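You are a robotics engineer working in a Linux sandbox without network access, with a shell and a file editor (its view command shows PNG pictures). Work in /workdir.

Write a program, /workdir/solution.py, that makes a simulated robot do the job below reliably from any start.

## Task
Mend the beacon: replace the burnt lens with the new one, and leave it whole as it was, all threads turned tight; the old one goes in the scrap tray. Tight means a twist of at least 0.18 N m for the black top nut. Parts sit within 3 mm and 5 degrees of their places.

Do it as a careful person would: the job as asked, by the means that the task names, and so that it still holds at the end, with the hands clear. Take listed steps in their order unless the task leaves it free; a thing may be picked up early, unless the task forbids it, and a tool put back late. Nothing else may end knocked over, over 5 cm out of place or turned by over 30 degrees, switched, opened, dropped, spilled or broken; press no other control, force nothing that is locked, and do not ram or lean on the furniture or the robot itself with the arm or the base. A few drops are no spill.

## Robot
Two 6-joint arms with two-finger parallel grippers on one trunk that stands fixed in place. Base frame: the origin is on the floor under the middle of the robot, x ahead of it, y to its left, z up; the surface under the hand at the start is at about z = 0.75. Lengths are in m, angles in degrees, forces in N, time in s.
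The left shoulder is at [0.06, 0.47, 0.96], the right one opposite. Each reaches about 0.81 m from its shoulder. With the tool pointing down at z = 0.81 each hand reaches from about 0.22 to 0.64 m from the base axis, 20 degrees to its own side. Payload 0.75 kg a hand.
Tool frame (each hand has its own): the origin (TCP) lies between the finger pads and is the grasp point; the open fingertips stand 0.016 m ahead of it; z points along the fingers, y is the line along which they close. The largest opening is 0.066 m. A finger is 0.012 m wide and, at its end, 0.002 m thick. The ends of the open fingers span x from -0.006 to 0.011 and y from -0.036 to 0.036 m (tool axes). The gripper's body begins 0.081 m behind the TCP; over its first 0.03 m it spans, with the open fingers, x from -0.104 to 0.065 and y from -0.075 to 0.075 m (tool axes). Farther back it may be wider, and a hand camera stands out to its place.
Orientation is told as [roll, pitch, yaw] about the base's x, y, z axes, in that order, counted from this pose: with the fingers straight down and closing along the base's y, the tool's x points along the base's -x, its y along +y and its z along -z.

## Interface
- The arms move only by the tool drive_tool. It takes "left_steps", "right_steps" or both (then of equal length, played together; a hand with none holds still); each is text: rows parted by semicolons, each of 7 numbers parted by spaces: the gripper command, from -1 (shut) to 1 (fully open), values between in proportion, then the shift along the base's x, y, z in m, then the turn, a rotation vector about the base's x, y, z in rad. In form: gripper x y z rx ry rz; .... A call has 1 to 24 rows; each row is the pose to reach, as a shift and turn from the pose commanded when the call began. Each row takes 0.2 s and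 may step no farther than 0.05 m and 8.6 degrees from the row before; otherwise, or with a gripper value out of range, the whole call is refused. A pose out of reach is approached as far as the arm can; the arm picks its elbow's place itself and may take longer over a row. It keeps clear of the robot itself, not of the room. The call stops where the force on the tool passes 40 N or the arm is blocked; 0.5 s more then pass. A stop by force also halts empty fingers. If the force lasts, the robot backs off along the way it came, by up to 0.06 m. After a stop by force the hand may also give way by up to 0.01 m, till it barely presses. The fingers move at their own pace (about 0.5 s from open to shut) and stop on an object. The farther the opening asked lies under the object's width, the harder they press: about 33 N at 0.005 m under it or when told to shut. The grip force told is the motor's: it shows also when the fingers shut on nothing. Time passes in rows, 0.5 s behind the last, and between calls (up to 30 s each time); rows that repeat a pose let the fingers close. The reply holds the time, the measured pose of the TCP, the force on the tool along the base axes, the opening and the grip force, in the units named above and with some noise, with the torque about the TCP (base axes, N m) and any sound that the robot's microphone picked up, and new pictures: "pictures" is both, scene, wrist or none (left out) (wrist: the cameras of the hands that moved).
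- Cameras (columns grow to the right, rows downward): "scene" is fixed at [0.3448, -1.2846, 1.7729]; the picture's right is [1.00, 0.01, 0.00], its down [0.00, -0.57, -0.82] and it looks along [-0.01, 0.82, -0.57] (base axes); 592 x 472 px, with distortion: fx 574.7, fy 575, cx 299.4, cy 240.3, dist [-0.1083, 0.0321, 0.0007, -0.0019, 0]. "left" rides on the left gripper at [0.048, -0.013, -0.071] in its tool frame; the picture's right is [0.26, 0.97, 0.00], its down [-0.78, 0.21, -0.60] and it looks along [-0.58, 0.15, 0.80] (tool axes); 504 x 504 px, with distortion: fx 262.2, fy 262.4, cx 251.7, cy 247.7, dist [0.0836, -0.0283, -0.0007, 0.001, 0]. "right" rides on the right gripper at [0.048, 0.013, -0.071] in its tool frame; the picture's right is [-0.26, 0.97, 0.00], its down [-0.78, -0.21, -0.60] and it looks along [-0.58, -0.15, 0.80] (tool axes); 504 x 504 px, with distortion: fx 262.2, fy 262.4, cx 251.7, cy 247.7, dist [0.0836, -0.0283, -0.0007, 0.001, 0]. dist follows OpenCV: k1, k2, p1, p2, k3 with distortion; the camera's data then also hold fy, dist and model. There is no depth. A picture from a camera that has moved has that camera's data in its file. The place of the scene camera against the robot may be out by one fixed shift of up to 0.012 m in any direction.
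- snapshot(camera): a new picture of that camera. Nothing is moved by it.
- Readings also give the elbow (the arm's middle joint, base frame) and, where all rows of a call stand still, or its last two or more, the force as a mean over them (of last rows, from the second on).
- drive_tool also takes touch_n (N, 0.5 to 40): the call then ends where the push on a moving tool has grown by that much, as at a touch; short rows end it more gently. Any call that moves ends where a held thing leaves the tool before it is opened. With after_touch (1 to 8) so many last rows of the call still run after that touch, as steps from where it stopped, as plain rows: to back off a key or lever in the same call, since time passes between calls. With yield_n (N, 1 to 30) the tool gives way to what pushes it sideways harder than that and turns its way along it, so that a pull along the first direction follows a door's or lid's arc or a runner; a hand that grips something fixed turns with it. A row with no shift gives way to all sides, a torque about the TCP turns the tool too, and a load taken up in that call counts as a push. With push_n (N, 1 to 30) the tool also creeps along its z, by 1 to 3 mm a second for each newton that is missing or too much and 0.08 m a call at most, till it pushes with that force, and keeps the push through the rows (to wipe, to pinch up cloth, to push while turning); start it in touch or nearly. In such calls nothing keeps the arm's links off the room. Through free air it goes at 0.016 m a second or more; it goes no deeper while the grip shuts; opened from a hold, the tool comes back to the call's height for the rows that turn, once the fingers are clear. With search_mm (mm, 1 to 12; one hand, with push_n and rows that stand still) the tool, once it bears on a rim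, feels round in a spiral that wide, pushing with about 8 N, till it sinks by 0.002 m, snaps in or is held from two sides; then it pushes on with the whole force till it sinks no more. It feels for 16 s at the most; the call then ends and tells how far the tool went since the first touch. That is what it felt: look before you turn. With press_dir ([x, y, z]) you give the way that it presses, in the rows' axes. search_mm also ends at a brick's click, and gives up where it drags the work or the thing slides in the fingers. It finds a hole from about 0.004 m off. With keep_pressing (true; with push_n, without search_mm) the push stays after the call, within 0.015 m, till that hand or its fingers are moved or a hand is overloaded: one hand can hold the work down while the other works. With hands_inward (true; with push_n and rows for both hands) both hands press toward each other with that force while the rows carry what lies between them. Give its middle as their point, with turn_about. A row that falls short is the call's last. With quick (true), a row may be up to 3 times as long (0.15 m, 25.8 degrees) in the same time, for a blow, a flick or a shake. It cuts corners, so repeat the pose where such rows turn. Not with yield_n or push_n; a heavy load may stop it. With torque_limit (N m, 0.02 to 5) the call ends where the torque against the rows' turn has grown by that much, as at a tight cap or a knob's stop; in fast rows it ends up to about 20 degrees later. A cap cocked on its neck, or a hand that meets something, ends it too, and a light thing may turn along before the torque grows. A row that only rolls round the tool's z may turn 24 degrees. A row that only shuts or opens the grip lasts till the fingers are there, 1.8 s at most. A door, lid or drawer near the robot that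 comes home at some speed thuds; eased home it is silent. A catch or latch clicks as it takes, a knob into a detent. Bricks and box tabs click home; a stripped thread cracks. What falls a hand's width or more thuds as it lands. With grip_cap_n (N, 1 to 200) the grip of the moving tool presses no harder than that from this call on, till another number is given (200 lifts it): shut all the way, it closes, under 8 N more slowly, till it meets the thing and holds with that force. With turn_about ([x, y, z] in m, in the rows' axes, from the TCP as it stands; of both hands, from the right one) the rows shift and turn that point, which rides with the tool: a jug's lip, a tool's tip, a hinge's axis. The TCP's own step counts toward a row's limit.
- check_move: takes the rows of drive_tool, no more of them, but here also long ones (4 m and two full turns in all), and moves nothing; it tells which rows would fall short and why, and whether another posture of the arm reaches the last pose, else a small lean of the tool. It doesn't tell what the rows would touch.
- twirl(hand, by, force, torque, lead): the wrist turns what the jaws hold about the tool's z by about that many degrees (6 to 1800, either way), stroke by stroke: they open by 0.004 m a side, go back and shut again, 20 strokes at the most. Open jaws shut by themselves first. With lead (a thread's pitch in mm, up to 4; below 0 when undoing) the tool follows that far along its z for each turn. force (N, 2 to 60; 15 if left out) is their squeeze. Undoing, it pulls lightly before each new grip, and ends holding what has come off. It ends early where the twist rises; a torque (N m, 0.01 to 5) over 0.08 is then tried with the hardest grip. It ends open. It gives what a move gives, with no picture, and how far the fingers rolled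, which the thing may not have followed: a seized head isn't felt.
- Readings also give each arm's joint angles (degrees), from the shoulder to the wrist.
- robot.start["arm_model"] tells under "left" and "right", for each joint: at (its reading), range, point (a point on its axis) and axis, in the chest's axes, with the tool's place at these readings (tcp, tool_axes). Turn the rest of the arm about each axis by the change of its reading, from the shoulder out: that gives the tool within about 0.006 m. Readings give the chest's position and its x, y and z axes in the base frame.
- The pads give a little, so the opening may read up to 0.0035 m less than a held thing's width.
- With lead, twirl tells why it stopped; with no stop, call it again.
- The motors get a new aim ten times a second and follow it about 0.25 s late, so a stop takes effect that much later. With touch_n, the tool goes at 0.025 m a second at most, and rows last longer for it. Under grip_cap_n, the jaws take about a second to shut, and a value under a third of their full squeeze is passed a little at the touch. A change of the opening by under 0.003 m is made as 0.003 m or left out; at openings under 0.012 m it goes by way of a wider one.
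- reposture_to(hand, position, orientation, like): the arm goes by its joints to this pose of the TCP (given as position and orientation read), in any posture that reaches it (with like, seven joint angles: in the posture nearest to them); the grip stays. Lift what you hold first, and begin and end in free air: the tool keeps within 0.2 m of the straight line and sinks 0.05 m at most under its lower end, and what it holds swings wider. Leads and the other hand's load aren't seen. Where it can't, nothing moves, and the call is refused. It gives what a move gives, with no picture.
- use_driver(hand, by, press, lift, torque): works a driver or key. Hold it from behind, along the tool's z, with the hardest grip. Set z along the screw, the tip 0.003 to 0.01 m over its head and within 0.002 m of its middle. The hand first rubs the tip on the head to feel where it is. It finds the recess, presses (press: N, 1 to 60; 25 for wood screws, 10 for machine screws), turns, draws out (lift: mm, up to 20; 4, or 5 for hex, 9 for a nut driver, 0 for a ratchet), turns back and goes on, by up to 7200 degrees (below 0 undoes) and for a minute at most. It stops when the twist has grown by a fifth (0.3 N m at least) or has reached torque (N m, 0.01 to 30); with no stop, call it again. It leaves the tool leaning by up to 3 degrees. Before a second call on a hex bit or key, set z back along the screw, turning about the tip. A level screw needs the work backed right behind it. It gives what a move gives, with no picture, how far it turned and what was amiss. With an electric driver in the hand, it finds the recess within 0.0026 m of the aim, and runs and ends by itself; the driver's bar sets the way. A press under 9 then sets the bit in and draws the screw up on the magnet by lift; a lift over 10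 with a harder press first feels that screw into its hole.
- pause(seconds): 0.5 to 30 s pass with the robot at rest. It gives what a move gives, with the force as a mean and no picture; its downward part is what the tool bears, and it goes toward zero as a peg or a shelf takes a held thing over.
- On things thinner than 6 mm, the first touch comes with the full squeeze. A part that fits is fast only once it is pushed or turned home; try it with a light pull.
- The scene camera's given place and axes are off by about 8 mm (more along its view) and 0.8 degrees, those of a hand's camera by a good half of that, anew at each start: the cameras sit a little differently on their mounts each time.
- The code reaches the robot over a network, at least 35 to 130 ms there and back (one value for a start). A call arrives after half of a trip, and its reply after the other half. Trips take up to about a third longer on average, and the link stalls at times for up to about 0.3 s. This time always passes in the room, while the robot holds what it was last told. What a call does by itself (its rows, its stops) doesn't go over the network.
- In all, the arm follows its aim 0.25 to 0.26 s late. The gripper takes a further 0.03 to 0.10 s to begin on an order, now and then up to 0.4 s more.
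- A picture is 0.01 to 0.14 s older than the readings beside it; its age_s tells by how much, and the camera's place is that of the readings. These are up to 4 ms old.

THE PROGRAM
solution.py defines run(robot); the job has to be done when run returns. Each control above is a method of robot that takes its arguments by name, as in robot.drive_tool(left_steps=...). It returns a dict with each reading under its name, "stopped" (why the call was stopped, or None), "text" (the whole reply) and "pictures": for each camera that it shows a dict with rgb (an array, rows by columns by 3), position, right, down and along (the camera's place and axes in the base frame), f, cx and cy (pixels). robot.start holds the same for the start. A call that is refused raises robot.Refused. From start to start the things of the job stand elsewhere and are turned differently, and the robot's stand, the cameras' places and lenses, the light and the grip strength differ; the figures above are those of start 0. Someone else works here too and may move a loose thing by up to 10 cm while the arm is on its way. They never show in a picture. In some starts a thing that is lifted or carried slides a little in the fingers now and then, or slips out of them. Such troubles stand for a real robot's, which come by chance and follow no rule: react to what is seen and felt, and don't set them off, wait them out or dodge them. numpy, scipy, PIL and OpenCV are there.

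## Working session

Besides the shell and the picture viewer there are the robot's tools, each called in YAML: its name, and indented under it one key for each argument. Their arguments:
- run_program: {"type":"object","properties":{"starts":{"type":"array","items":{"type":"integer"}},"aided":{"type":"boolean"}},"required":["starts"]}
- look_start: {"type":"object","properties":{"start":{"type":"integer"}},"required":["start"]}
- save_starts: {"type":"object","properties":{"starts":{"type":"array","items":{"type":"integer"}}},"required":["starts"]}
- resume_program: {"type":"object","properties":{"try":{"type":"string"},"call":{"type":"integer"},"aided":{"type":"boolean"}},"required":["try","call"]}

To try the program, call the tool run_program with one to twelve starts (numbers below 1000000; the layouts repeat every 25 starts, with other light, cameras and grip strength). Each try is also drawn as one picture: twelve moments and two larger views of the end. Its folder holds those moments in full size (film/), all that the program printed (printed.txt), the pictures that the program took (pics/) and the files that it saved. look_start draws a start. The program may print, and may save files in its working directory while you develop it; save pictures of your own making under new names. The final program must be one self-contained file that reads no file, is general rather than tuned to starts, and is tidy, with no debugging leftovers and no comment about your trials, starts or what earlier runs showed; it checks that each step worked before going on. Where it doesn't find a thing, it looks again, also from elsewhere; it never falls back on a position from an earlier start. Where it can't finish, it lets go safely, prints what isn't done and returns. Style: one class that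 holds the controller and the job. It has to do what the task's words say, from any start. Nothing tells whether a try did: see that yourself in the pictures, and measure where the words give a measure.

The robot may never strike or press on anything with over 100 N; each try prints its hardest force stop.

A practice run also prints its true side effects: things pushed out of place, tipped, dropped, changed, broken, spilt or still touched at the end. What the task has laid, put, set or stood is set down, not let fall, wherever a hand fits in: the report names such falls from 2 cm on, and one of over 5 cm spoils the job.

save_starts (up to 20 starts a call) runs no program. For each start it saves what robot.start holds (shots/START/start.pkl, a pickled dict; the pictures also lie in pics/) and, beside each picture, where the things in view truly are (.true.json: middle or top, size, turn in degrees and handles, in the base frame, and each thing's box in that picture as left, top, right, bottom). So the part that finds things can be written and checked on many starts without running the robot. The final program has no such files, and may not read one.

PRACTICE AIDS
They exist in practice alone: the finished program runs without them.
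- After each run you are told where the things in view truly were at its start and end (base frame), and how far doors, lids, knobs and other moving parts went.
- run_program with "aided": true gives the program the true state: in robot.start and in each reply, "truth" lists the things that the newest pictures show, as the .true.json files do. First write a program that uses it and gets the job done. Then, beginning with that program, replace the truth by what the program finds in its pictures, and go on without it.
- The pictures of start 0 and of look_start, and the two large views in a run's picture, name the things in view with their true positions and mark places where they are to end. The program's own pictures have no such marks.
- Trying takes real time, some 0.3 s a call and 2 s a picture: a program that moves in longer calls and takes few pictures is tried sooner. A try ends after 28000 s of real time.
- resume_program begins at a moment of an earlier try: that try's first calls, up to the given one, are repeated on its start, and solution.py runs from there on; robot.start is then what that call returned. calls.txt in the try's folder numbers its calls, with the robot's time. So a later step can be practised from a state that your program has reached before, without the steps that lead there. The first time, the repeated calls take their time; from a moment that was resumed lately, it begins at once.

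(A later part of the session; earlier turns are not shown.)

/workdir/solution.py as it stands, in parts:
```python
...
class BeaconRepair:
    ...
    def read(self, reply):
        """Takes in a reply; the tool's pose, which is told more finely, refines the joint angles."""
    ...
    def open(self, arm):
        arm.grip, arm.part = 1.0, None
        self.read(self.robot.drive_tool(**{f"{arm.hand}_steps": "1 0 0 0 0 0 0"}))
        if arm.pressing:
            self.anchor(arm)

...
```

View /workdir/runs/053_start360/film.png

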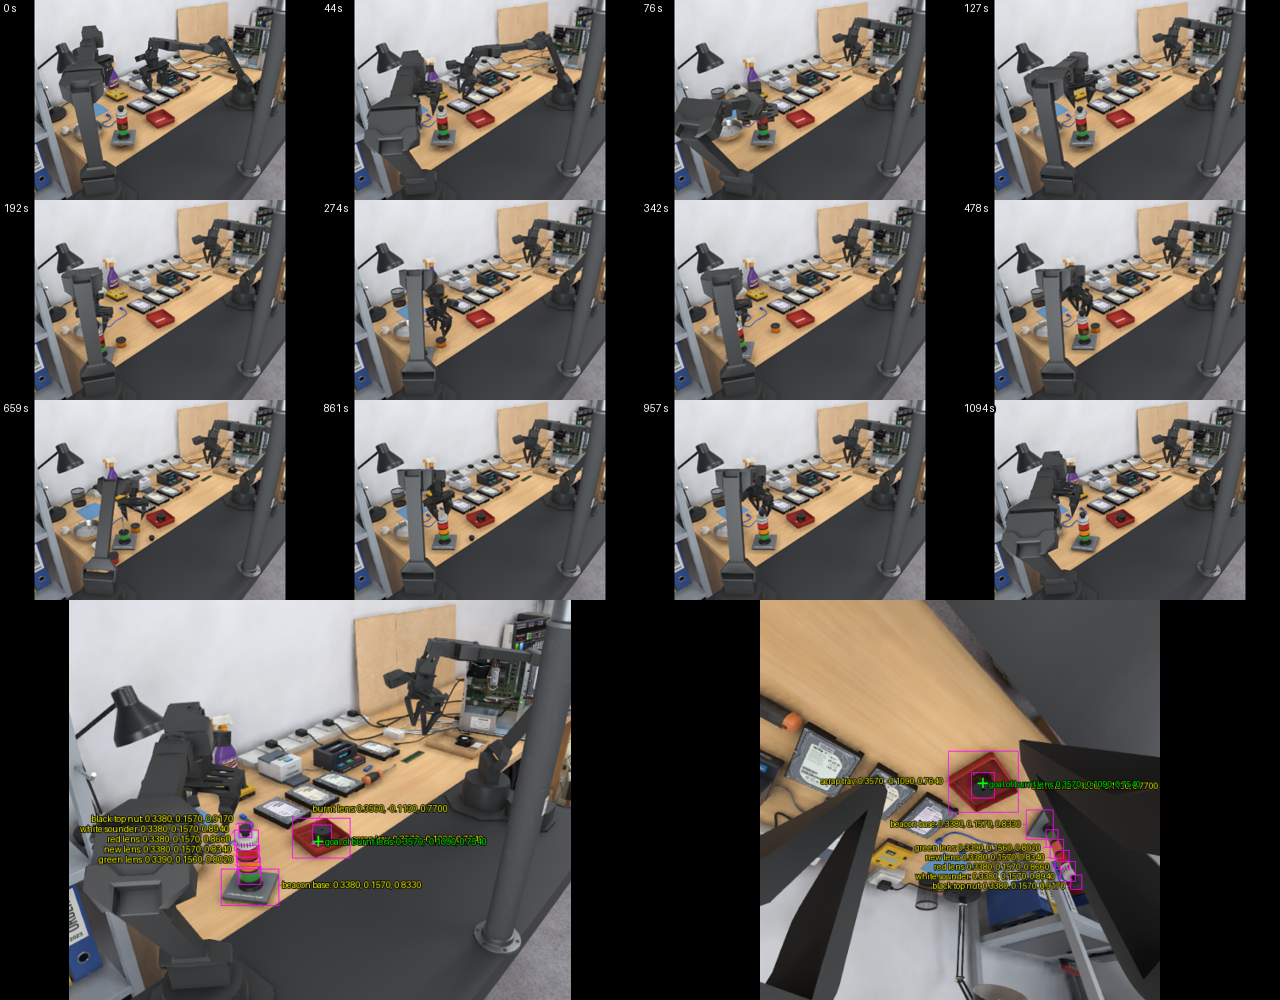

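run_program:
  starts: [352,353,354,356,359,361,363,366,367,371,373,374]

```text
start 352: the program ran to its end; ended at 668 s after 441 calls; force stops 0; side effects: none; picture: runs/054_start352/film.png
truly, at the start (base frame, m): beacon base middle [0.29, 0.099, 0.833], turned -65.0 degrees; green lens middle [0.29, 0.099, 0.802], turned -65.0 degrees; new lens middle [0.272, 0.286, 0.766], turned -74.0 degrees; red lens middle [0.29, 0.099, 0.866], turned -65.0 degrees; white sounder middle [0.29, 0.099, 0.894], turned -65.0 degrees; black top nut middle [0.29, 0.099, 0.917], turned -65.0 degrees; burnt lens middle [0.29, 0.099, 0.834], turned -65.0 degrees; col scrap top [0.257, -0.097, 0.754], turned -90.0 degrees; scrap tray middle [0.257, -0.097, 0.764], turned -90.0 degrees; hard drive middle [0.492, -0.035, 0.76], turned -89.0 degrees; hard drive middle [0.493, -0.166, 0.76], turned -91.0 degrees; case screw middle [0.472, 0.323, 0.768], turned 10.0 degrees; patch lead middle [0.503, 0.159, 0.753]; right patch plug middle [0.568, 0.06, 0.757], turned -90.0 degrees; steel parts dish middle [0.49, 0.335, 0.771], turned -90.0 degrees; case screw middle [0.51, 0.317, 0.768], turned 125.0 degrees
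truly, at the end (base frame, m): beacon base middle [0.276, 0.105, 0.833], turned -75.0 degrees; green lens middle [0.277, 0.105, 0.802], turned -75.0 degrees; new lens middle [0.277, 0.105, 0.834], turned -128.0 degrees; red lens middle [0.276, 0.105, 0.866], turned -77.0 degrees; white sounder middle [0.276, 0.105, 0.894], turned -76.0 degrees; black top nut middle [0.276, 0.105, 0.917], turned 36.0 degrees; burnt lens middle [0.261, -0.095, 0.77], turned -87.0 degrees; col scrap top [0.257, -0.097, 0.754], turned -90.0 degrees; scrap tray middle [0.257, -0.097, 0.764], turned -90.0 degrees; cross screwdriver middle [0.435, -0.455, 0.765], turned -86.0 degrees; case screw middle [0.472, 0.323, 0.768], turned 10.0 degrees; steel parts dish middle [0.49, 0.335, 0.771], turned -90.0 degrees; hard drive middle [0.492, -0.295, 0.76], turned -89.0 degrees; case screw middle [0.5, 0.355, 0.768], turned -70.0 degrees; case screw middle [0.51, 0.317, 0.768], turned 125.0 degrees
truly, parts that move: dock clone button slides from 0 (shut) to 2 (open) mm: -0 at the start, -0 to -0 on the way, -0 at the end; cable tester power switch slides from 0 (shut) to 12 (open) mm: 0 at the start, 0 to 0 on the way, 0 at the end
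Trouble: the new lens isn't where it was.
Trouble: the new lens can't be put on as it is held.
The beacon is mended.

start 353: the program ran to its end; ended at 641 s after 414 calls; force stops 0; side effects: none; picture: runs/054_start353/film.png
truly, at the start (base frame, m): beacon base middle [0.36, 0.066, 0.833], turned -85.0 degrees; green lens middle [0.36, 0.066, 0.802], turned -85.0 degrees; new lens middle [0.343, 0.194, 0.766], turned -68.0 degrees; red lens middle [0.36, 0.066, 0.866], turned -85.0 degrees; white sounder middle [0.36, 0.066, 0.894], turned -85.0 degrees; black top nut middle [0.36, 0.066, 0.917], turned -85.0 degrees; burnt lens middle [0.36, 0.066, 0.834], turned -85.0 degrees; col scrap top [0.405, -0.218, 0.754], turned -129.0 degrees; scrap tray middle [0.405, -0.218, 0.764], turned -129.0 degrees; hard drive middle [0.592, -0.135, 0.76], turned -88.0 degrees; case screw middle [0.572, 0.223, 0.768], turned 10.0 degrees; hard drive middle [0.593, -0.266, 0.76], turned -91.0 degrees; steel parts dish middle [0.59, 0.235, 0.771], turned -90.0 degrees; patch lead middle [0.602, 0.059, 0.753]; right patch plug middle [0.668, -0.04, 0.757], turned -90.0 degrees
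truly, at the end (base frame, m): beacon base middle [0.357, 0.068, 0.833], turned -88.0 degrees; green lens middle [0.358, 0.068, 0.802], turned -88.0 degrees; new lens middle [0.358, 0.067, 0.834], turned -163.0 degrees; red lens middle [0.357, 0.068, 0.866], turned -94.0 degrees; white sounder middle [0.358, 0.068, 0.894], turned -89.0 degrees; black top nut middle [0.357, 0.068, 0.917], turned 24.0 degrees; burnt lens middle [0.405, -0.218, 0.77], turned -151.0 degrees; col scrap top [0.405, -0.218, 0.754], turned -129.0 degrees; scrap tray middle [0.405, -0.218, 0.764], turned -129.0 degrees
truly, parts that move: dock clone button slides from 0 (shut) to 2 (open) mm: -0 at the start, -0 to -0 on the way, -0 at the end; dock test button slides from 0 (shut) to 2 (open) mm: -0 at the start, -0 to -0 on the way, -0 at the end; label print button slides from 0 (shut) to 2 (open) mm: -0 at the start, -0 to -0 on the way, -0 at the end
The beacon is mended.

start 354: the program ran to its end; ended at 745 s after 463 calls; force stops 0; side effects: none; picture: runs/054_start354/film.png
truly, at the start (base frame, m): beacon base middle [0.407, 0.04, 0.833], turned -114.0 degrees; green lens middle [0.407, 0.04, 0.802], turned -114.0 degrees; new lens middle [0.451, 0.211, 0.766], turned -111.0 degrees; red lens middle [0.407, 0.04, 0.866], turned -114.0 degrees; white sounder middle [0.407, 0.04, 0.894], turned -114.0 degrees; black top nut middle [0.407, 0.04, 0.917], turned -114.0 degrees; burnt lens middle [0.407, 0.04, 0.834], turned -114.0 degrees; col scrap top [0.357, -0.153, 0.754], turned -108.0 degrees; scrap tray middle [0.357, -0.153, 0.764], turned -108.0 degrees; hard drive middle [0.592, -0.085, 0.76], turned -88.0 degrees; hard drive middle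 [0.593, -0.216, 0.76], turned -91.0 degrees; patch lead middle [0.602, 0.109, 0.753]; hard drive middle [0.592, -0.345, 0.76], turned -89.0 degrees; right patch plug middle [0.668, 0.01, 0.757], turned -90.0 degrees; steel parts dish middle [0.59, 0.285, 0.771], turned -90.0 degrees
truly, at the end (base frame, m): beacon base middle [0.374, 0.05, 0.833], turned -115.0 degrees; green lens middle [0.374, 0.05, 0.802], turned -115.0 degrees; new lens middle [0.374, 0.05, 0.834], turned -138.0 degrees; red lens middle [0.374, 0.05, 0.866], turned -138.0 degrees; white sounder middle [0.374, 0.05, 0.894], turned -117.0 degrees; black top nut middle [0.374, 0.05, 0.917], turned 24.0 degrees; burnt lens middle [0.36, -0.154, 0.77], turned -157.0 degrees; col scrap top [0.357, -0.153, 0.754], turned -108.0 degrees; scrap tray middle [0.357, -0.153, 0.764], turned -108.0 degrees
truly, parts that move: cable tester power switch slides from 0 (shut) to 12 (open) mm: 0 at the start, 0 to 0 on the way, 0 at the end; cable test button slides from 0 (shut) to 2 (open) mm: -0 at the start, -0 to -0 on the way, -0 at the end; label print button slides from 0 (shut) to 2 (open) mm: -0 at the start, -0 to -0 on the way, -0 at the end; dock clone button slides from 0 (shut) to 2 (open) mm: -0 at the start, -0 to -0 on the way, -0 at the end
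The beacon is mended.

start 356: the program ran to its end; ended at 684 s after 426 calls; force stops 0; side effects: none; picture: runs/054_start356/film.png
truly, at the start (base frame, m): beacon base middle [0.266, -0.065, 0.833], turned -73.0 degrees; green lens middle [0.266, -0.065, 0.802], turned -73.0 degrees; new lens middle [0.24, 0.113, 0.766], turned -84.0 degrees; red lens middle [0.266, -0.065, 0.866], turned -73.0 degrees; white sounder middle [0.266, -0.065, 0.894], turned -73.0 degrees; black top nut middle [0.266, -0.065, 0.917], turned -73.0 degrees; burnt lens middle [0.266, -0.065, 0.834], turned -73.0 degrees; col scrap top [0.31, -0.254, 0.754], turned -101.0 degrees; case screw middle [0.472, 0.173, 0.768], turned 10.0 degrees; patch lead middle [0.502, 0.009, 0.753]; steel parts dish middle [0.49, 0.185, 0.771], turned -90.0 degrees; case screw middle [0.51, 0.167, 0.768], turned 125.0 degrees; case screw middle [0.5, 0.205, 0.768], turned -70.0 degrees; left patch plug middle [0.568, 0.01, 0.757], turned -90.0 degrees; scrap tray middle [0.31, -0.254, 0.764], turned -101.0 degrees; right patch plug middle [0.568, -0.09, 0.757], turned -90.0 degrees
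truly, at the end (base frame, m): beacon base middle [0.264, -0.064, 0.833], turned -74.0 degrees; green lens middle [0.264, -0.064, 0.802], turned -74.0 degrees; new lens middle [0.264, -0.063, 0.834], turned 4.0 degrees; red lens middle [0.265, -0.063, 0.866], turned -45.0 degrees; white sounder middle [0.265, -0.063, 0.894], turned -72.0 degrees; black top nut middle [0.264, -0.064, 0.917], turned 0.0 degrees; burnt lens middle [0.31, -0.256, 0.77], turned -94.0 degrees; col scrap top [0.311, -0.254, 0.754], turned -101.0 degrees; scrap tray middle [0.311, -0.254, 0.764], turned -101.0 degrees; hard drive middle [0.493, -0.316, 0.76], turned -91.0 degrees; hard drive middle [0.492, -0.445, 0.76], turned -89.0 degrees; steel parts dish middle [0.49, 0.185, 0.771], turned -90.0 degrees; hard drive middle [0.492, -0.185, 0.76], turned -89.0 degrees
truly, parts that move: cable tester power switch slides from 0 (shut) to 12 (open) mm: 0 at the start, 0 to 0 on the way, 0 at the end; dock clone button slides from 0 (shut) to 2 (open) mm: -0 at the start, -0 to -0 on the way, -0 at the end; label print button slides from 0 (shut) to 2 (open) mm: -0 at the start, -0 to -0 on the way, -0 at the end; dock test button slides from 0 (shut) to 2 (open) mm: -0 at the start, -0 to -0 on the way, -0 at the end; cable test button slides from 0 (shut) to 2 (open) mm: -0 at the start, -0 to -0 on the way, -0 at the end
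Trouble: the red lens slipped out of the fingers.
The beacon is mended.

start 359: the program ran to its end; ended at 636 s after 386 calls; force stops 0; side effects: none; picture: runs/054_start359/film.png
truly, at the start (base frame, m): beacon base middle [0.289, 0.106, 0.833], turned -80.0 degrees; green lens middle [0.289, 0.106, 0.802], turned -80.0 degrees; new lens middle [0.33, 0.205, 0.766], turned -85.0 degrees; red lens middle [0.289, 0.106, 0.866], turned -80.0 degrees; white sounder middle [0.289, 0.106, 0.894], turned -80.0 degrees; black top nut middle [0.289, 0.106, 0.917], turned -80.0 degrees; burnt lens middle [0.289, 0.106, 0.834], turned -80.0 degrees; col scrap top [0.355, -0.117, 0.754], turned -83.0 degrees; scrap tray middle [0.355, -0.117, 0.764], turned -83.0 degrees; case screw middle [0.522, 0.323, 0.768], turned 10.0 degrees; steel parts dish middle [0.54, 0.335, 0.771], turned -90.0 degrees; hard drive middle [0.542, -0.035, 0.76], turned -89.0 degrees; case screw middle [0.55, 0.355, 0.768], turned -70.0 degrees; case screw middle [0.56, 0.317, 0.768], turned 125.0 degrees; hard drive middle [0.543, -0.166, 0.76], turned -91.0 degrees; patch lead middle [0.553, 0.159, 0.753]
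truly, at the end (base frame, m): beacon base middle [0.289, 0.105, 0.833], turned -81.0 degrees; green lens middle [0.289, 0.105, 0.802], turned -81.0 degrees; new lens middle [0.289, 0.106, 0.834], turned 160.0 degrees; red lens middle [0.289, 0.106, 0.866], turned -81.0 degrees; white sounder middle [0.289, 0.105, 0.894], turned -82.0 degrees; black top nut middle [0.289, 0.105, 0.917], turned 22.0 degrees; burnt lens middle [0.358, -0.116, 0.77], turned -57.0 degrees; col scrap top [0.355, -0.117, 0.754], turned -83.0 degrees; scrap tray middle [0.355, -0.117, 0.764], turned -83.0 degrees; cross screwdriver middle [0.485, -0.455, 0.765], turned -86.0 degrees
truly, parts that move: dock clone button slides from 0 (shut) to 2 (open) mm: -0 at the start, -0 to -0 on the way, -0 at the end; dock test button slides from 0 (shut) to 2 (open) mm: -0 at the start, -0 to -0 on the way, -0 at the end; cable tester power switch slides from 0 (shut) to 12 (open) mm: 0 at the start, 0 to 0 on the way, 0 at the end; label print button slides from 0 (shut) to 2 (open) mm: -0 at the start, -0 to -0 on the way, -0 at the end; cable test button slides from 0 (shut) to 2 (open) mm: -0 at the start, -0 to -0 on the way, -0 at the end
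The beacon is mended.

start 361: the program ran to its end; ended at 659 s after 403 calls; force stops 0; side effects: none; picture: runs/054_start361/film.png
truly, at the start (base frame, m): beacon base middle [0.285, 0.153, 0.833], turned -151.0 degrees; green lens middle [0.286, 0.154, 0.802], turned -152.0 degrees; new lens middle [0.391, 0.222, 0.766], turned 12.0 degrees; red lens middle [0.286, 0.154, 0.866], turned -151.0 degrees; white sounder middle [0.285, 0.154, 0.894], turned -151.0 degrees; black top nut middle [0.285, 0.153, 0.917], turned -152.0 degrees; burnt lens middle [0.286, 0.154, 0.834], turned -151.0 degrees; col scrap top [0.295, -0.069, 0.754], turned -102.0 degrees; scrap tray middle [0.295, -0.069, 0.764], turned -102.0 degrees; hard drive middle [0.492, -0.085, 0.76], turned -89.0 degrees; patch lead middle [0.503, 0.109, 0.753]; right patch plug middle [0.568, 0.01, 0.757], turned -90.0 degrees; hard drive middle [0.493, -0.216, 0.76], turned -91.0 degrees; case screw middle [0.472, 0.273, 0.768], turned 10.0 degrees; case screw middle [0.5, 0.305, 0.768], turned -70.0 degrees; left patch plug middle [0.568, 0.11, 0.757], turned -90.0 degrees
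truly, at the end (base frame, m): beacon base middle [0.28, 0.153, 0.833], turned -151.0 degrees; green lens middle [0.28, 0.154, 0.802], turned -150.0 degrees; new lens middle [0.28, 0.153, 0.834], turned -60.0 degrees; red lens middle [0.28, 0.153, 0.866], turned -129.0 degrees; white sounder middle [0.281, 0.153, 0.894], turned -150.0 degrees; black top nut middle [0.28, 0.153, 0.917], turned -63.0 degrees; burnt lens middle [0.297, -0.069, 0.77], turned -169.0 degrees; col scrap top [0.295, -0.069, 0.754], turned -102.0 degrees; case screw middle [0.472, 0.273, 0.768], turned 10.0 degrees; cross screwdriver middle [0.435, -0.505, 0.765], turned -86.0 degrees; steel parts dish middle [0.49, 0.285, 0.771], turned -90.0 degrees; case screw middle [0.5, 0.305, 0.768], turned -70.0 degrees; scrap tray middle [0.295, -0.069, 0.764], turned -102.0 degrees; hard drive middle [0.492, -0.345, 0.76], turned -89.0 degrees; case screw middle [0.51, 0.267, 0.768], turned 125.0 degrees; hard drive middle [0.493, -0.216, 0.76], turned -91.0 degrees
truly, parts that move: cable tester power switch slides from 0 (shut) to 12 (open) mm: 0 at the start, 0 to 0 on the way, 0 at the end
The beacon is mended.

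start 363: the program ran to its end; ended at 832 s after 518 calls; force stops 0; side effects: none; picture: runs/054_start363/film.png
truly, at the start (base frame, m): beacon base middle [0.307, 0.008, 0.833], turned -58.0 degrees; green lens middle [0.307, 0.008, 0.802], turned -58.0 degrees; new lens middle [0.304, 0.188, 0.766], turned -84.0 degrees; red lens middle [0.307, 0.008, 0.866], turned -58.0 degrees; white sounder middle [0.307, 0.008, 0.894], turned -58.0 degrees; black top nut middle [0.307, 0.008, 0.917], turned -58.0 degrees; burnt lens middle [0.307, 0.008, 0.834], turned -58.0 degrees; col scrap top [0.342, -0.147, 0.754], turned -91.0 degrees; scrap tray middle [0.342, -0.147, 0.764], turned -91.0 degrees; hard drive middle [0.542, -0.135, 0.76], turned -88.0 degrees; hard drive middle [0.543, -0.266, 0.76], turned -91.0 degrees; patch lead middle [0.552, 0.059, 0.753]; right patch plug middle [0.618, -0.04, 0.757], turned -90.0 degrees; hard drive middle [0.542, -0.395, 0.76], turned -89.0 degrees; left patch plug middle [0.618, 0.06, 0.757], turned -90.0 degrees; steel parts dish middle [0.54, 0.235, 0.771], turned -90.0 degrees
truly, at the end (base frame, m): beacon base middle [0.294, 0.017, 0.833], turned -70.0 degrees; green lens middle [0.294, 0.017, 0.802], turned -70.0 degrees; new lens middle [0.294, 0.018, 0.834], turned -82.0 degrees; red lens middle [0.295, 0.017, 0.866], turned -69.0 degrees; white sounder middle [0.294, 0.018, 0.894], turned -102.0 degrees; black top nut middle [0.294, 0.017, 0.917], turned -163.0 degrees; burnt lens middle [0.343, -0.148, 0.77], turned -82.0 degrees; col scrap top [0.342, -0.147, 0.754], turned -91.0 degrees; scrap tray middle [0.342, -0.147, 0.764], turned -91.0 degrees
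truly, parts that move: cable tester power switch slides from 0 (shut) to 12 (open) mm: 0 at the start, 0 to 0 on the way, 0 at the end; label print button slides from 0 (shut) to 2 (open) mm: -0 at the start, -0 to -0 on the way, -0 at the end; dock clone button slides from 0 (shut) to 2 (open) mm: -0 at the start, -0 to -0 on the way, -0 at the end; cable test button slides from 0 (shut) to 2 (open) mm: -0 at the start, -0 to -0 on the way, -0 at the end
Trouble: the sounder slipped out of the fingers.
Trouble: the beacon isn't where it was.
Trouble: no grip serves to move the sounder.
Trouble: the fingers missed the nut.
The beacon is mended.

start 366: the program ran to its end; ended at 687 s after 454 calls; force stops 0; side effects: none; picture: runs/054_start366/film.png
truly, at the start (base frame, m): beacon base middle [0.439, -0.078, 0.833], turned -80.0 degrees; green lens middle [0.439, -0.078, 0.802], turned -80.0 degrees; new lens middle [0.44, 0.02, 0.766], turned -91.0 degrees; red lens middle [0.439, -0.078, 0.866], turned -80.0 degrees; white sounder middle [0.439, -0.078, 0.894], turned -80.0 degrees; black top nut middle [0.439, -0.078, 0.917], turned -80.0 degrees; burnt lens middle [0.439, -0.078, 0.834], turned -80.0 degrees; col scrap top [0.454, -0.249, 0.754], turned -104.0 degrees; scrap tray middle [0.454, -0.249, 0.764], turned -104.0 degrees; hard drive middle [0.643, -0.316, 0.76], turned -91.0 degrees; hard drive middle [0.642, -0.185, 0.76], turned -88.0 degrees; hard drive middle [0.642, -0.445, 0.76], turned -89.0 degrees
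truly, at the end (base frame, m): beacon base middle [0.432, -0.079, 0.833], turned -80.0 degrees; green lens middle [0.432, -0.079, 0.802], turned -80.0 degrees; new lens middle [0.432, -0.079, 0.834], turned -51.0 degrees; red lens middle [0.433, -0.079, 0.866], turned -89.0 degrees; white sounder middle [0.432, -0.079, 0.894], turned -62.0 degrees; black top nut middle [0.432, -0.079, 0.917], turned -52.0 degrees; burnt lens middle [0.455, -0.251, 0.77], turned -99.0 degrees; col scrap top [0.454, -0.249, 0.754], turned -104.0 degrees; scrap tray middle [0.454, -0.249, 0.764], turned -104.0 degrees
truly, parts that move: cable test button slides from 0 (shut) to 2 (open) mm: -0 at the start, -0 to -0 on the way, -0 at the end; cable tester power switch slides from 0 (shut) to 12 (open) mm: 0 at the start, 0 to 0 on the way, 0 at the end; dock clone button slides from 0 (shut) to 2 (open) mm: -0 at the start, -0 to -0 on the way, -0 at the end; dock test button slides from 0 (shut) to 2 (open) mm: -0 at the start, -0 to -0 on the way, -0 at the end; label print button slides from 0 (shut) to 2 (open) mm: -0 at the start, -0 to -0 on the way, -0 at the end
Trouble: the new lens isn't where it was.
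The beacon is mended.

start 367: the program ran to its end; ended at 641 s after 410 calls; force stops 0; side effects: none; picture: runs/054_start367/film.png
truly, at the start (base frame, m): beacon base middle [0.337, -0.041, 0.833], turned -104.0 degrees; green lens middle [0.337, -0.041, 0.802], turned -104.0 degrees; new lens middle [0.375, 0.135, 0.766], turned -105.0 degrees; red lens middle [0.337, -0.041, 0.866], turned -104.0 degrees; white sounder middle [0.337, -0.041, 0.894], turned -104.0 degrees; black top nut middle [0.337, -0.041, 0.917], turned -104.0 degrees; burnt lens middle [0.337, -0.041, 0.834], turned -104.0 degrees; col scrap top [0.372, -0.242, 0.754], turned -106.0 degrees; case screw middle [0.522, 0.173, 0.768], turned 10.0 degrees; steel parts dish middle [0.54, 0.185, 0.771], turned -90.0 degrees; scrap tray middle [0.372, -0.242, 0.764], turned -106.0 degrees; case screw middle [0.56, 0.167, 0.768], turned 125.0 degrees; case screw middle [0.55, 0.205, 0.768], turned -70.0 degrees; patch lead middle [0.552, 0.009, 0.753]; hard drive middle [0.542, -0.185, 0.76], turned -89.0 degrees; hard drive middle [0.543, -0.316, 0.76], turned -91.0 degrees
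truly, at the end (base frame, m): beacon base middle [0.337, -0.042, 0.833], turned -103.0 degrees; green lens middle [0.338, -0.042, 0.802], turned -102.0 degrees; new lens middle [0.337, -0.042, 0.834], turned -128.0 degrees; red lens middle [0.337, -0.042, 0.866], turned -125.0 degrees; white sounder middle [0.337, -0.042, 0.894], turned -101.0 degrees; black top nut middle [0.337, -0.042, 0.917], turned 10.0 degrees; burnt lens middle [0.372, -0.245, 0.77], turned -124.0 degrees; col scrap top [0.372, -0.242, 0.754], turned -106.0 degrees; scrap tray middle [0.372, -0.242, 0.764], turned -106.0 degrees
truly, parts that move: cable tester power switch slides from 0 (shut) to 12 (open) mm: 0 at the start, 0 to 0 on the way, 0 at the end; dock clone button slides from 0 (shut) to 2 (open) mm: -0 at the start, -0 to -0 on the way, -0 at the end; label print button slides from 0 (shut) to 2 (open) mm: -0 at the start, -0 to -0 on the way, -0 at the end; cable test button slides from 0 (shut) to 2 (open) mm: -0 at the start, -0 to -0 on the way, -0 at the end
The beacon is mended.

start 371: the program ran to its end; ended at 795 s after 489 calls; force stops 0; side effects: none; picture: runs/054_start371/film.png
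truly, at the start (base frame, m): beacon base middle [0.404, 0.084, 0.833], turned -122.0 degrees; green lens middle [0.404, 0.084, 0.802], turned -122.0 degrees; new lens middle [0.494, 0.208, 0.766], turned -108.0 degrees; red lens middle [0.404, 0.084, 0.866], turned -122.0 degrees; white sounder middle [0.404, 0.084, 0.894], turned -122.0 degrees; black top nut middle [0.404, 0.084, 0.917], turned -122.0 degrees; burnt lens middle [0.404, 0.084, 0.834], turned -122.0 degrees; col scrap top [0.442, -0.111, 0.754], turned -70.0 degrees; scrap tray middle [0.442, -0.111, 0.764], turned -70.0 degrees; case screw middle [0.622, 0.323, 0.768], turned 10.0 degrees; steel parts dish middle [0.64, 0.335, 0.771], turned -90.0 degrees; hard drive middle [0.642, -0.035, 0.76], turned -89.0 degrees; patch lead middle [0.653, 0.159, 0.753]; hard drive middle [0.643, -0.166, 0.76], turned -91.0 degrees
truly, at the end (base frame, m): beacon base middle [0.404, 0.084, 0.833], turned -129.0 degrees; green lens middle [0.404, 0.084, 0.802], turned -129.0 degrees; new lens middle [0.404, 0.085, 0.834], turned -159.0 degrees; red lens middle [0.404, 0.085, 0.866], turned -127.0 degrees; white sounder middle [0.404, 0.084, 0.894], turned 88.0 degrees; black top nut middle [0.404, 0.084, 0.917], turned -102.0 degrees; burnt lens middle [0.449, -0.109, 0.77], turned -76.0 degrees; col scrap top [0.442, -0.111, 0.754], turned -70.0 degrees; scrap tray middle [0.442, -0.111, 0.764], turned -70.0 degrees
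truly, parts that move: dock clone button slides from 0 (shut) to 2 (open) mm: -0 at the start, -0 to -0 on the way, -0 at the end; dock test button slides from 0 (shut) to 2 (open) mm: -0 at the start, -0 to -0 on the way, -0 at the end; cable tester power switch slides from 0 (shut) to 12 (open) mm: 0 at the start, 0 to 0 on the way, 0 at the end; label print button slides from 0 (shut) to 2 (open) mm: -0 at the start, -0 to -0 on the way, -0 at the end; cable test button slides from 0 (shut) to 2 (open) mm: -0 at the start, -0 to -0 on the way, -0 at the end
Trouble: the sounder slipped out of the fingers.
Trouble: the sounder slipped out of the fingers.
The beacon is mended.

start 373: the program ran to its end; ended at 715 s after 473 calls; force stops 0; side effects: none; picture: runs/054_start373/film.png
truly, at the start (base frame, m): beacon base middle [0.488, 0.125, 0.833], turned -102.0 degrees; green lens middle [0.488, 0.125, 0.802], turned -102.0 degrees; new lens middle [0.472, 0.218, 0.766], turned -74.0 degrees; red lens middle [0.488, 0.125, 0.866], turned -102.0 degrees; white sounder middle [0.488, 0.125, 0.894], turned -102.0 degrees; black top nut middle [0.488, 0.125, 0.917], turned -102.0 degrees; burnt lens middle [0.488, 0.125, 0.834], turned -102.0 degrees; col scrap top [0.386, -0.149, 0.754], turned -88.0 degrees; scrap tray middle [0.386, -0.149, 0.764], turned -88.0 degrees; hard drive middle [0.642, -0.085, 0.76], turned -88.0 degrees; case screw middle [0.622, 0.273, 0.768], turned 10.0 degrees; hard drive middle [0.643, -0.216, 0.76], turned -91.0 degrees; steel parts dish middle [0.64, 0.285, 0.771], turned -90.0 degrees
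truly, at the end (base frame, m): beacon base middle [0.493, 0.129, 0.833], turned -117.0 degrees; green lens middle [0.493, 0.129, 0.802], turned -117.0 degrees; new lens middle [0.494, 0.128, 0.834], turned -43.0 degrees; red lens middle [0.492, 0.128, 0.866], turned -117.0 degrees; white sounder middle [0.493, 0.128, 0.894], turned -117.0 degrees; black top nut middle [0.493, 0.129, 0.917], turned -25.0 degrees; burnt lens middle [0.382, -0.151, 0.77], turned -149.0 degrees; col scrap top [0.386, -0.149, 0.754], turned -88.0 degrees; scrap tray middle [0.386, -0.149, 0.764], turned -88.0 degrees
The beacon is mended.

start 374: the program ran to its end; ended at 626 s after 395 calls; force stops 0; side effects: none; picture: runs/054_start374/film.png
truly, at the start (base frame, m): beacon base middle [0.439, 0.135, 0.833], turned -51.0 degrees; green lens middle [0.439, 0.135, 0.802], turned -51.0 degrees; new lens middle [0.443, 0.295, 0.766], turned -99.0 degrees; red lens middle [0.439, 0.135, 0.866], turned -51.0 degrees; white sounder middle [0.439, 0.135, 0.894], turned -51.0 degrees; black top nut middle [0.439, 0.135, 0.917], turned -51.0 degrees; burnt lens middle [0.439, 0.135, 0.834], turned -51.0 degrees; col scrap top [0.369, -0.084, 0.754], turned -119.0 degrees; scrap tray middle [0.369, -0.084, 0.764], turned -119.0 degrees; case screw middle [0.572, 0.323, 0.768], turned 10.0 degrees; steel parts dish middle [0.59, 0.335, 0.771], turned -90.0 degrees; case screw middle [0.6, 0.355, 0.768], turned -70.0 degrees; patch lead middle [0.603, 0.159, 0.753]; hard drive middle [0.592, -0.035, 0.76], turned -89.0 degrees; hard drive middle [0.593, -0.166, 0.76], turned -91.0 degrees; left patch plug middle [0.668, 0.16, 0.757], turned -90.0 degrees
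truly, at the end (base frame, m): beacon base middle [0.437, 0.136, 0.833], turned -53.0 degrees; green lens middle [0.437, 0.136, 0.802], turned -53.0 degrees; new lens middle [0.437, 0.135, 0.834], turned -146.0 degrees; red lens middle [0.436, 0.135, 0.866], turned -53.0 degrees; white sounder middle [0.436, 0.135, 0.894], turned -53.0 degrees; black top nut middle [0.437, 0.136, 0.917], turned -2.0 degrees; burnt lens middle [0.372, -0.089, 0.77], turned -74.0 degrees; col scrap top [0.369, -0.084, 0.754], turned -119.0 degrees; scrap tray middle [0.369, -0.084, 0.764], turned -119.0 degrees
truly, parts that move: cable tester power switch slides from 0 (shut) to 12 (open) mm: 0 at the start, 0 to 0 on the way, 0 at the end; label print button slides from 0 (shut) to 2 (open) mm: -0 at the start, -0 to -0 on the way, -0 at the end; cable test button slides from 0 (shut) to 2 (open) mm: -0 at the start, -0 to -0 on the way, -0 at the end; dock clone button slides from 0 (shut) to 2 (open) mm: -0 at the start, -0 to -0 on the way, -0 at the end
The beacon is mended.
```

```bash
cd /workdir && cmp solution.py dev/final_052.py && echo same && wc -l solution.py && python -c "import ast;ast.parse(open('solution.py').read());print('ok')" && grep -nE "open\(|pickle|np\.load|imwrite|imread|truth|start [0-9]|TODO|debug" solution.py | head -20; ls runs | tail -30
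```

```text
same
1595 solution.py
ok
762:    def open(self, arm):
1304:        self.open(arm)
1438:            self.open(arm)
1550:                self.open(arm)
051_start1129
051_start1132
051_start312
052_start1001
052_start1007
052_start1022
053_start337
053_start339
053_start340
053_start343
053_start344
053_start347
053_start350
053_start351
053_start355
053_start357
053_start358
053_start360
054_start352
054_start353
054_start354
054_start356
054_start359
054_start361
054_start363
054_start366
054_start367
054_start371
054_start373
054_start374
```

```bash
cd /workdir && ls runs/054_start354 && tail -15 runs/054_start354/printed.txt && for d in runs/053_* runs/054_*; do echo "$d: $(tail -1 $d/printed.txt)"; done
```

```text
calls.txt
film
film.png
pics
printed.txt
solution.py
The beacon is mended.
runs/053_start337: The beacon is mended.
runs/053_start339: The beacon is mended.
runs/053_start340: The beacon is mended.
runs/053_start343: The beacon is mended.
runs/053_start344: The beacon is mended.
runs/053_start347: The beacon is mended.
runs/053_start350: The beacon is mended.
runs/053_start351: The beacon is mended.
runs/053_start355: The beacon is mended.
runs/053_start357: The beacon is mended.
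runs/053_start358: The beacon is mended.
runs/053_start360: The beacon is mended.
runs/054_start352: The beacon is mended.
runs/054_start353: The beacon is mended.
runs/054_start354: The beacon is mended.
runs/054_start356: The beacon is mended.
runs/054_start359: The beacon is mended.
runs/054_start361: The beacon is mended.
runs/054_start363: The beacon is mended.
runs/054_start366: The beacon is mended.
runs/054_start367: The beacon is mended.
runs/054_start371: The beacon is mended.
runs/054_start373: The beacon is mended.
runs/054_start374: The beacon is mended.
```

View /workdir/runs/054_start354/film.png

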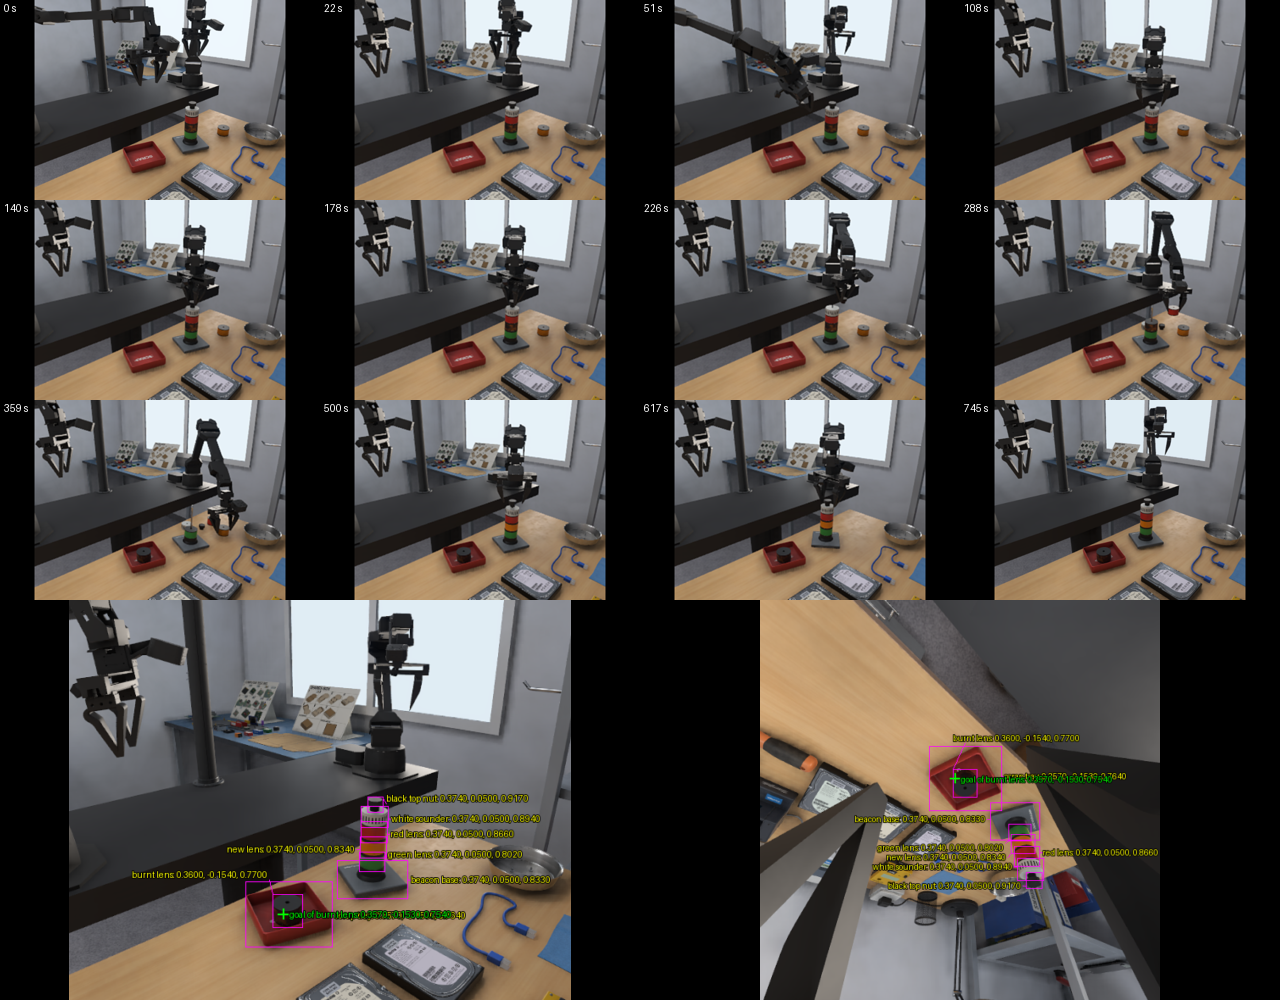

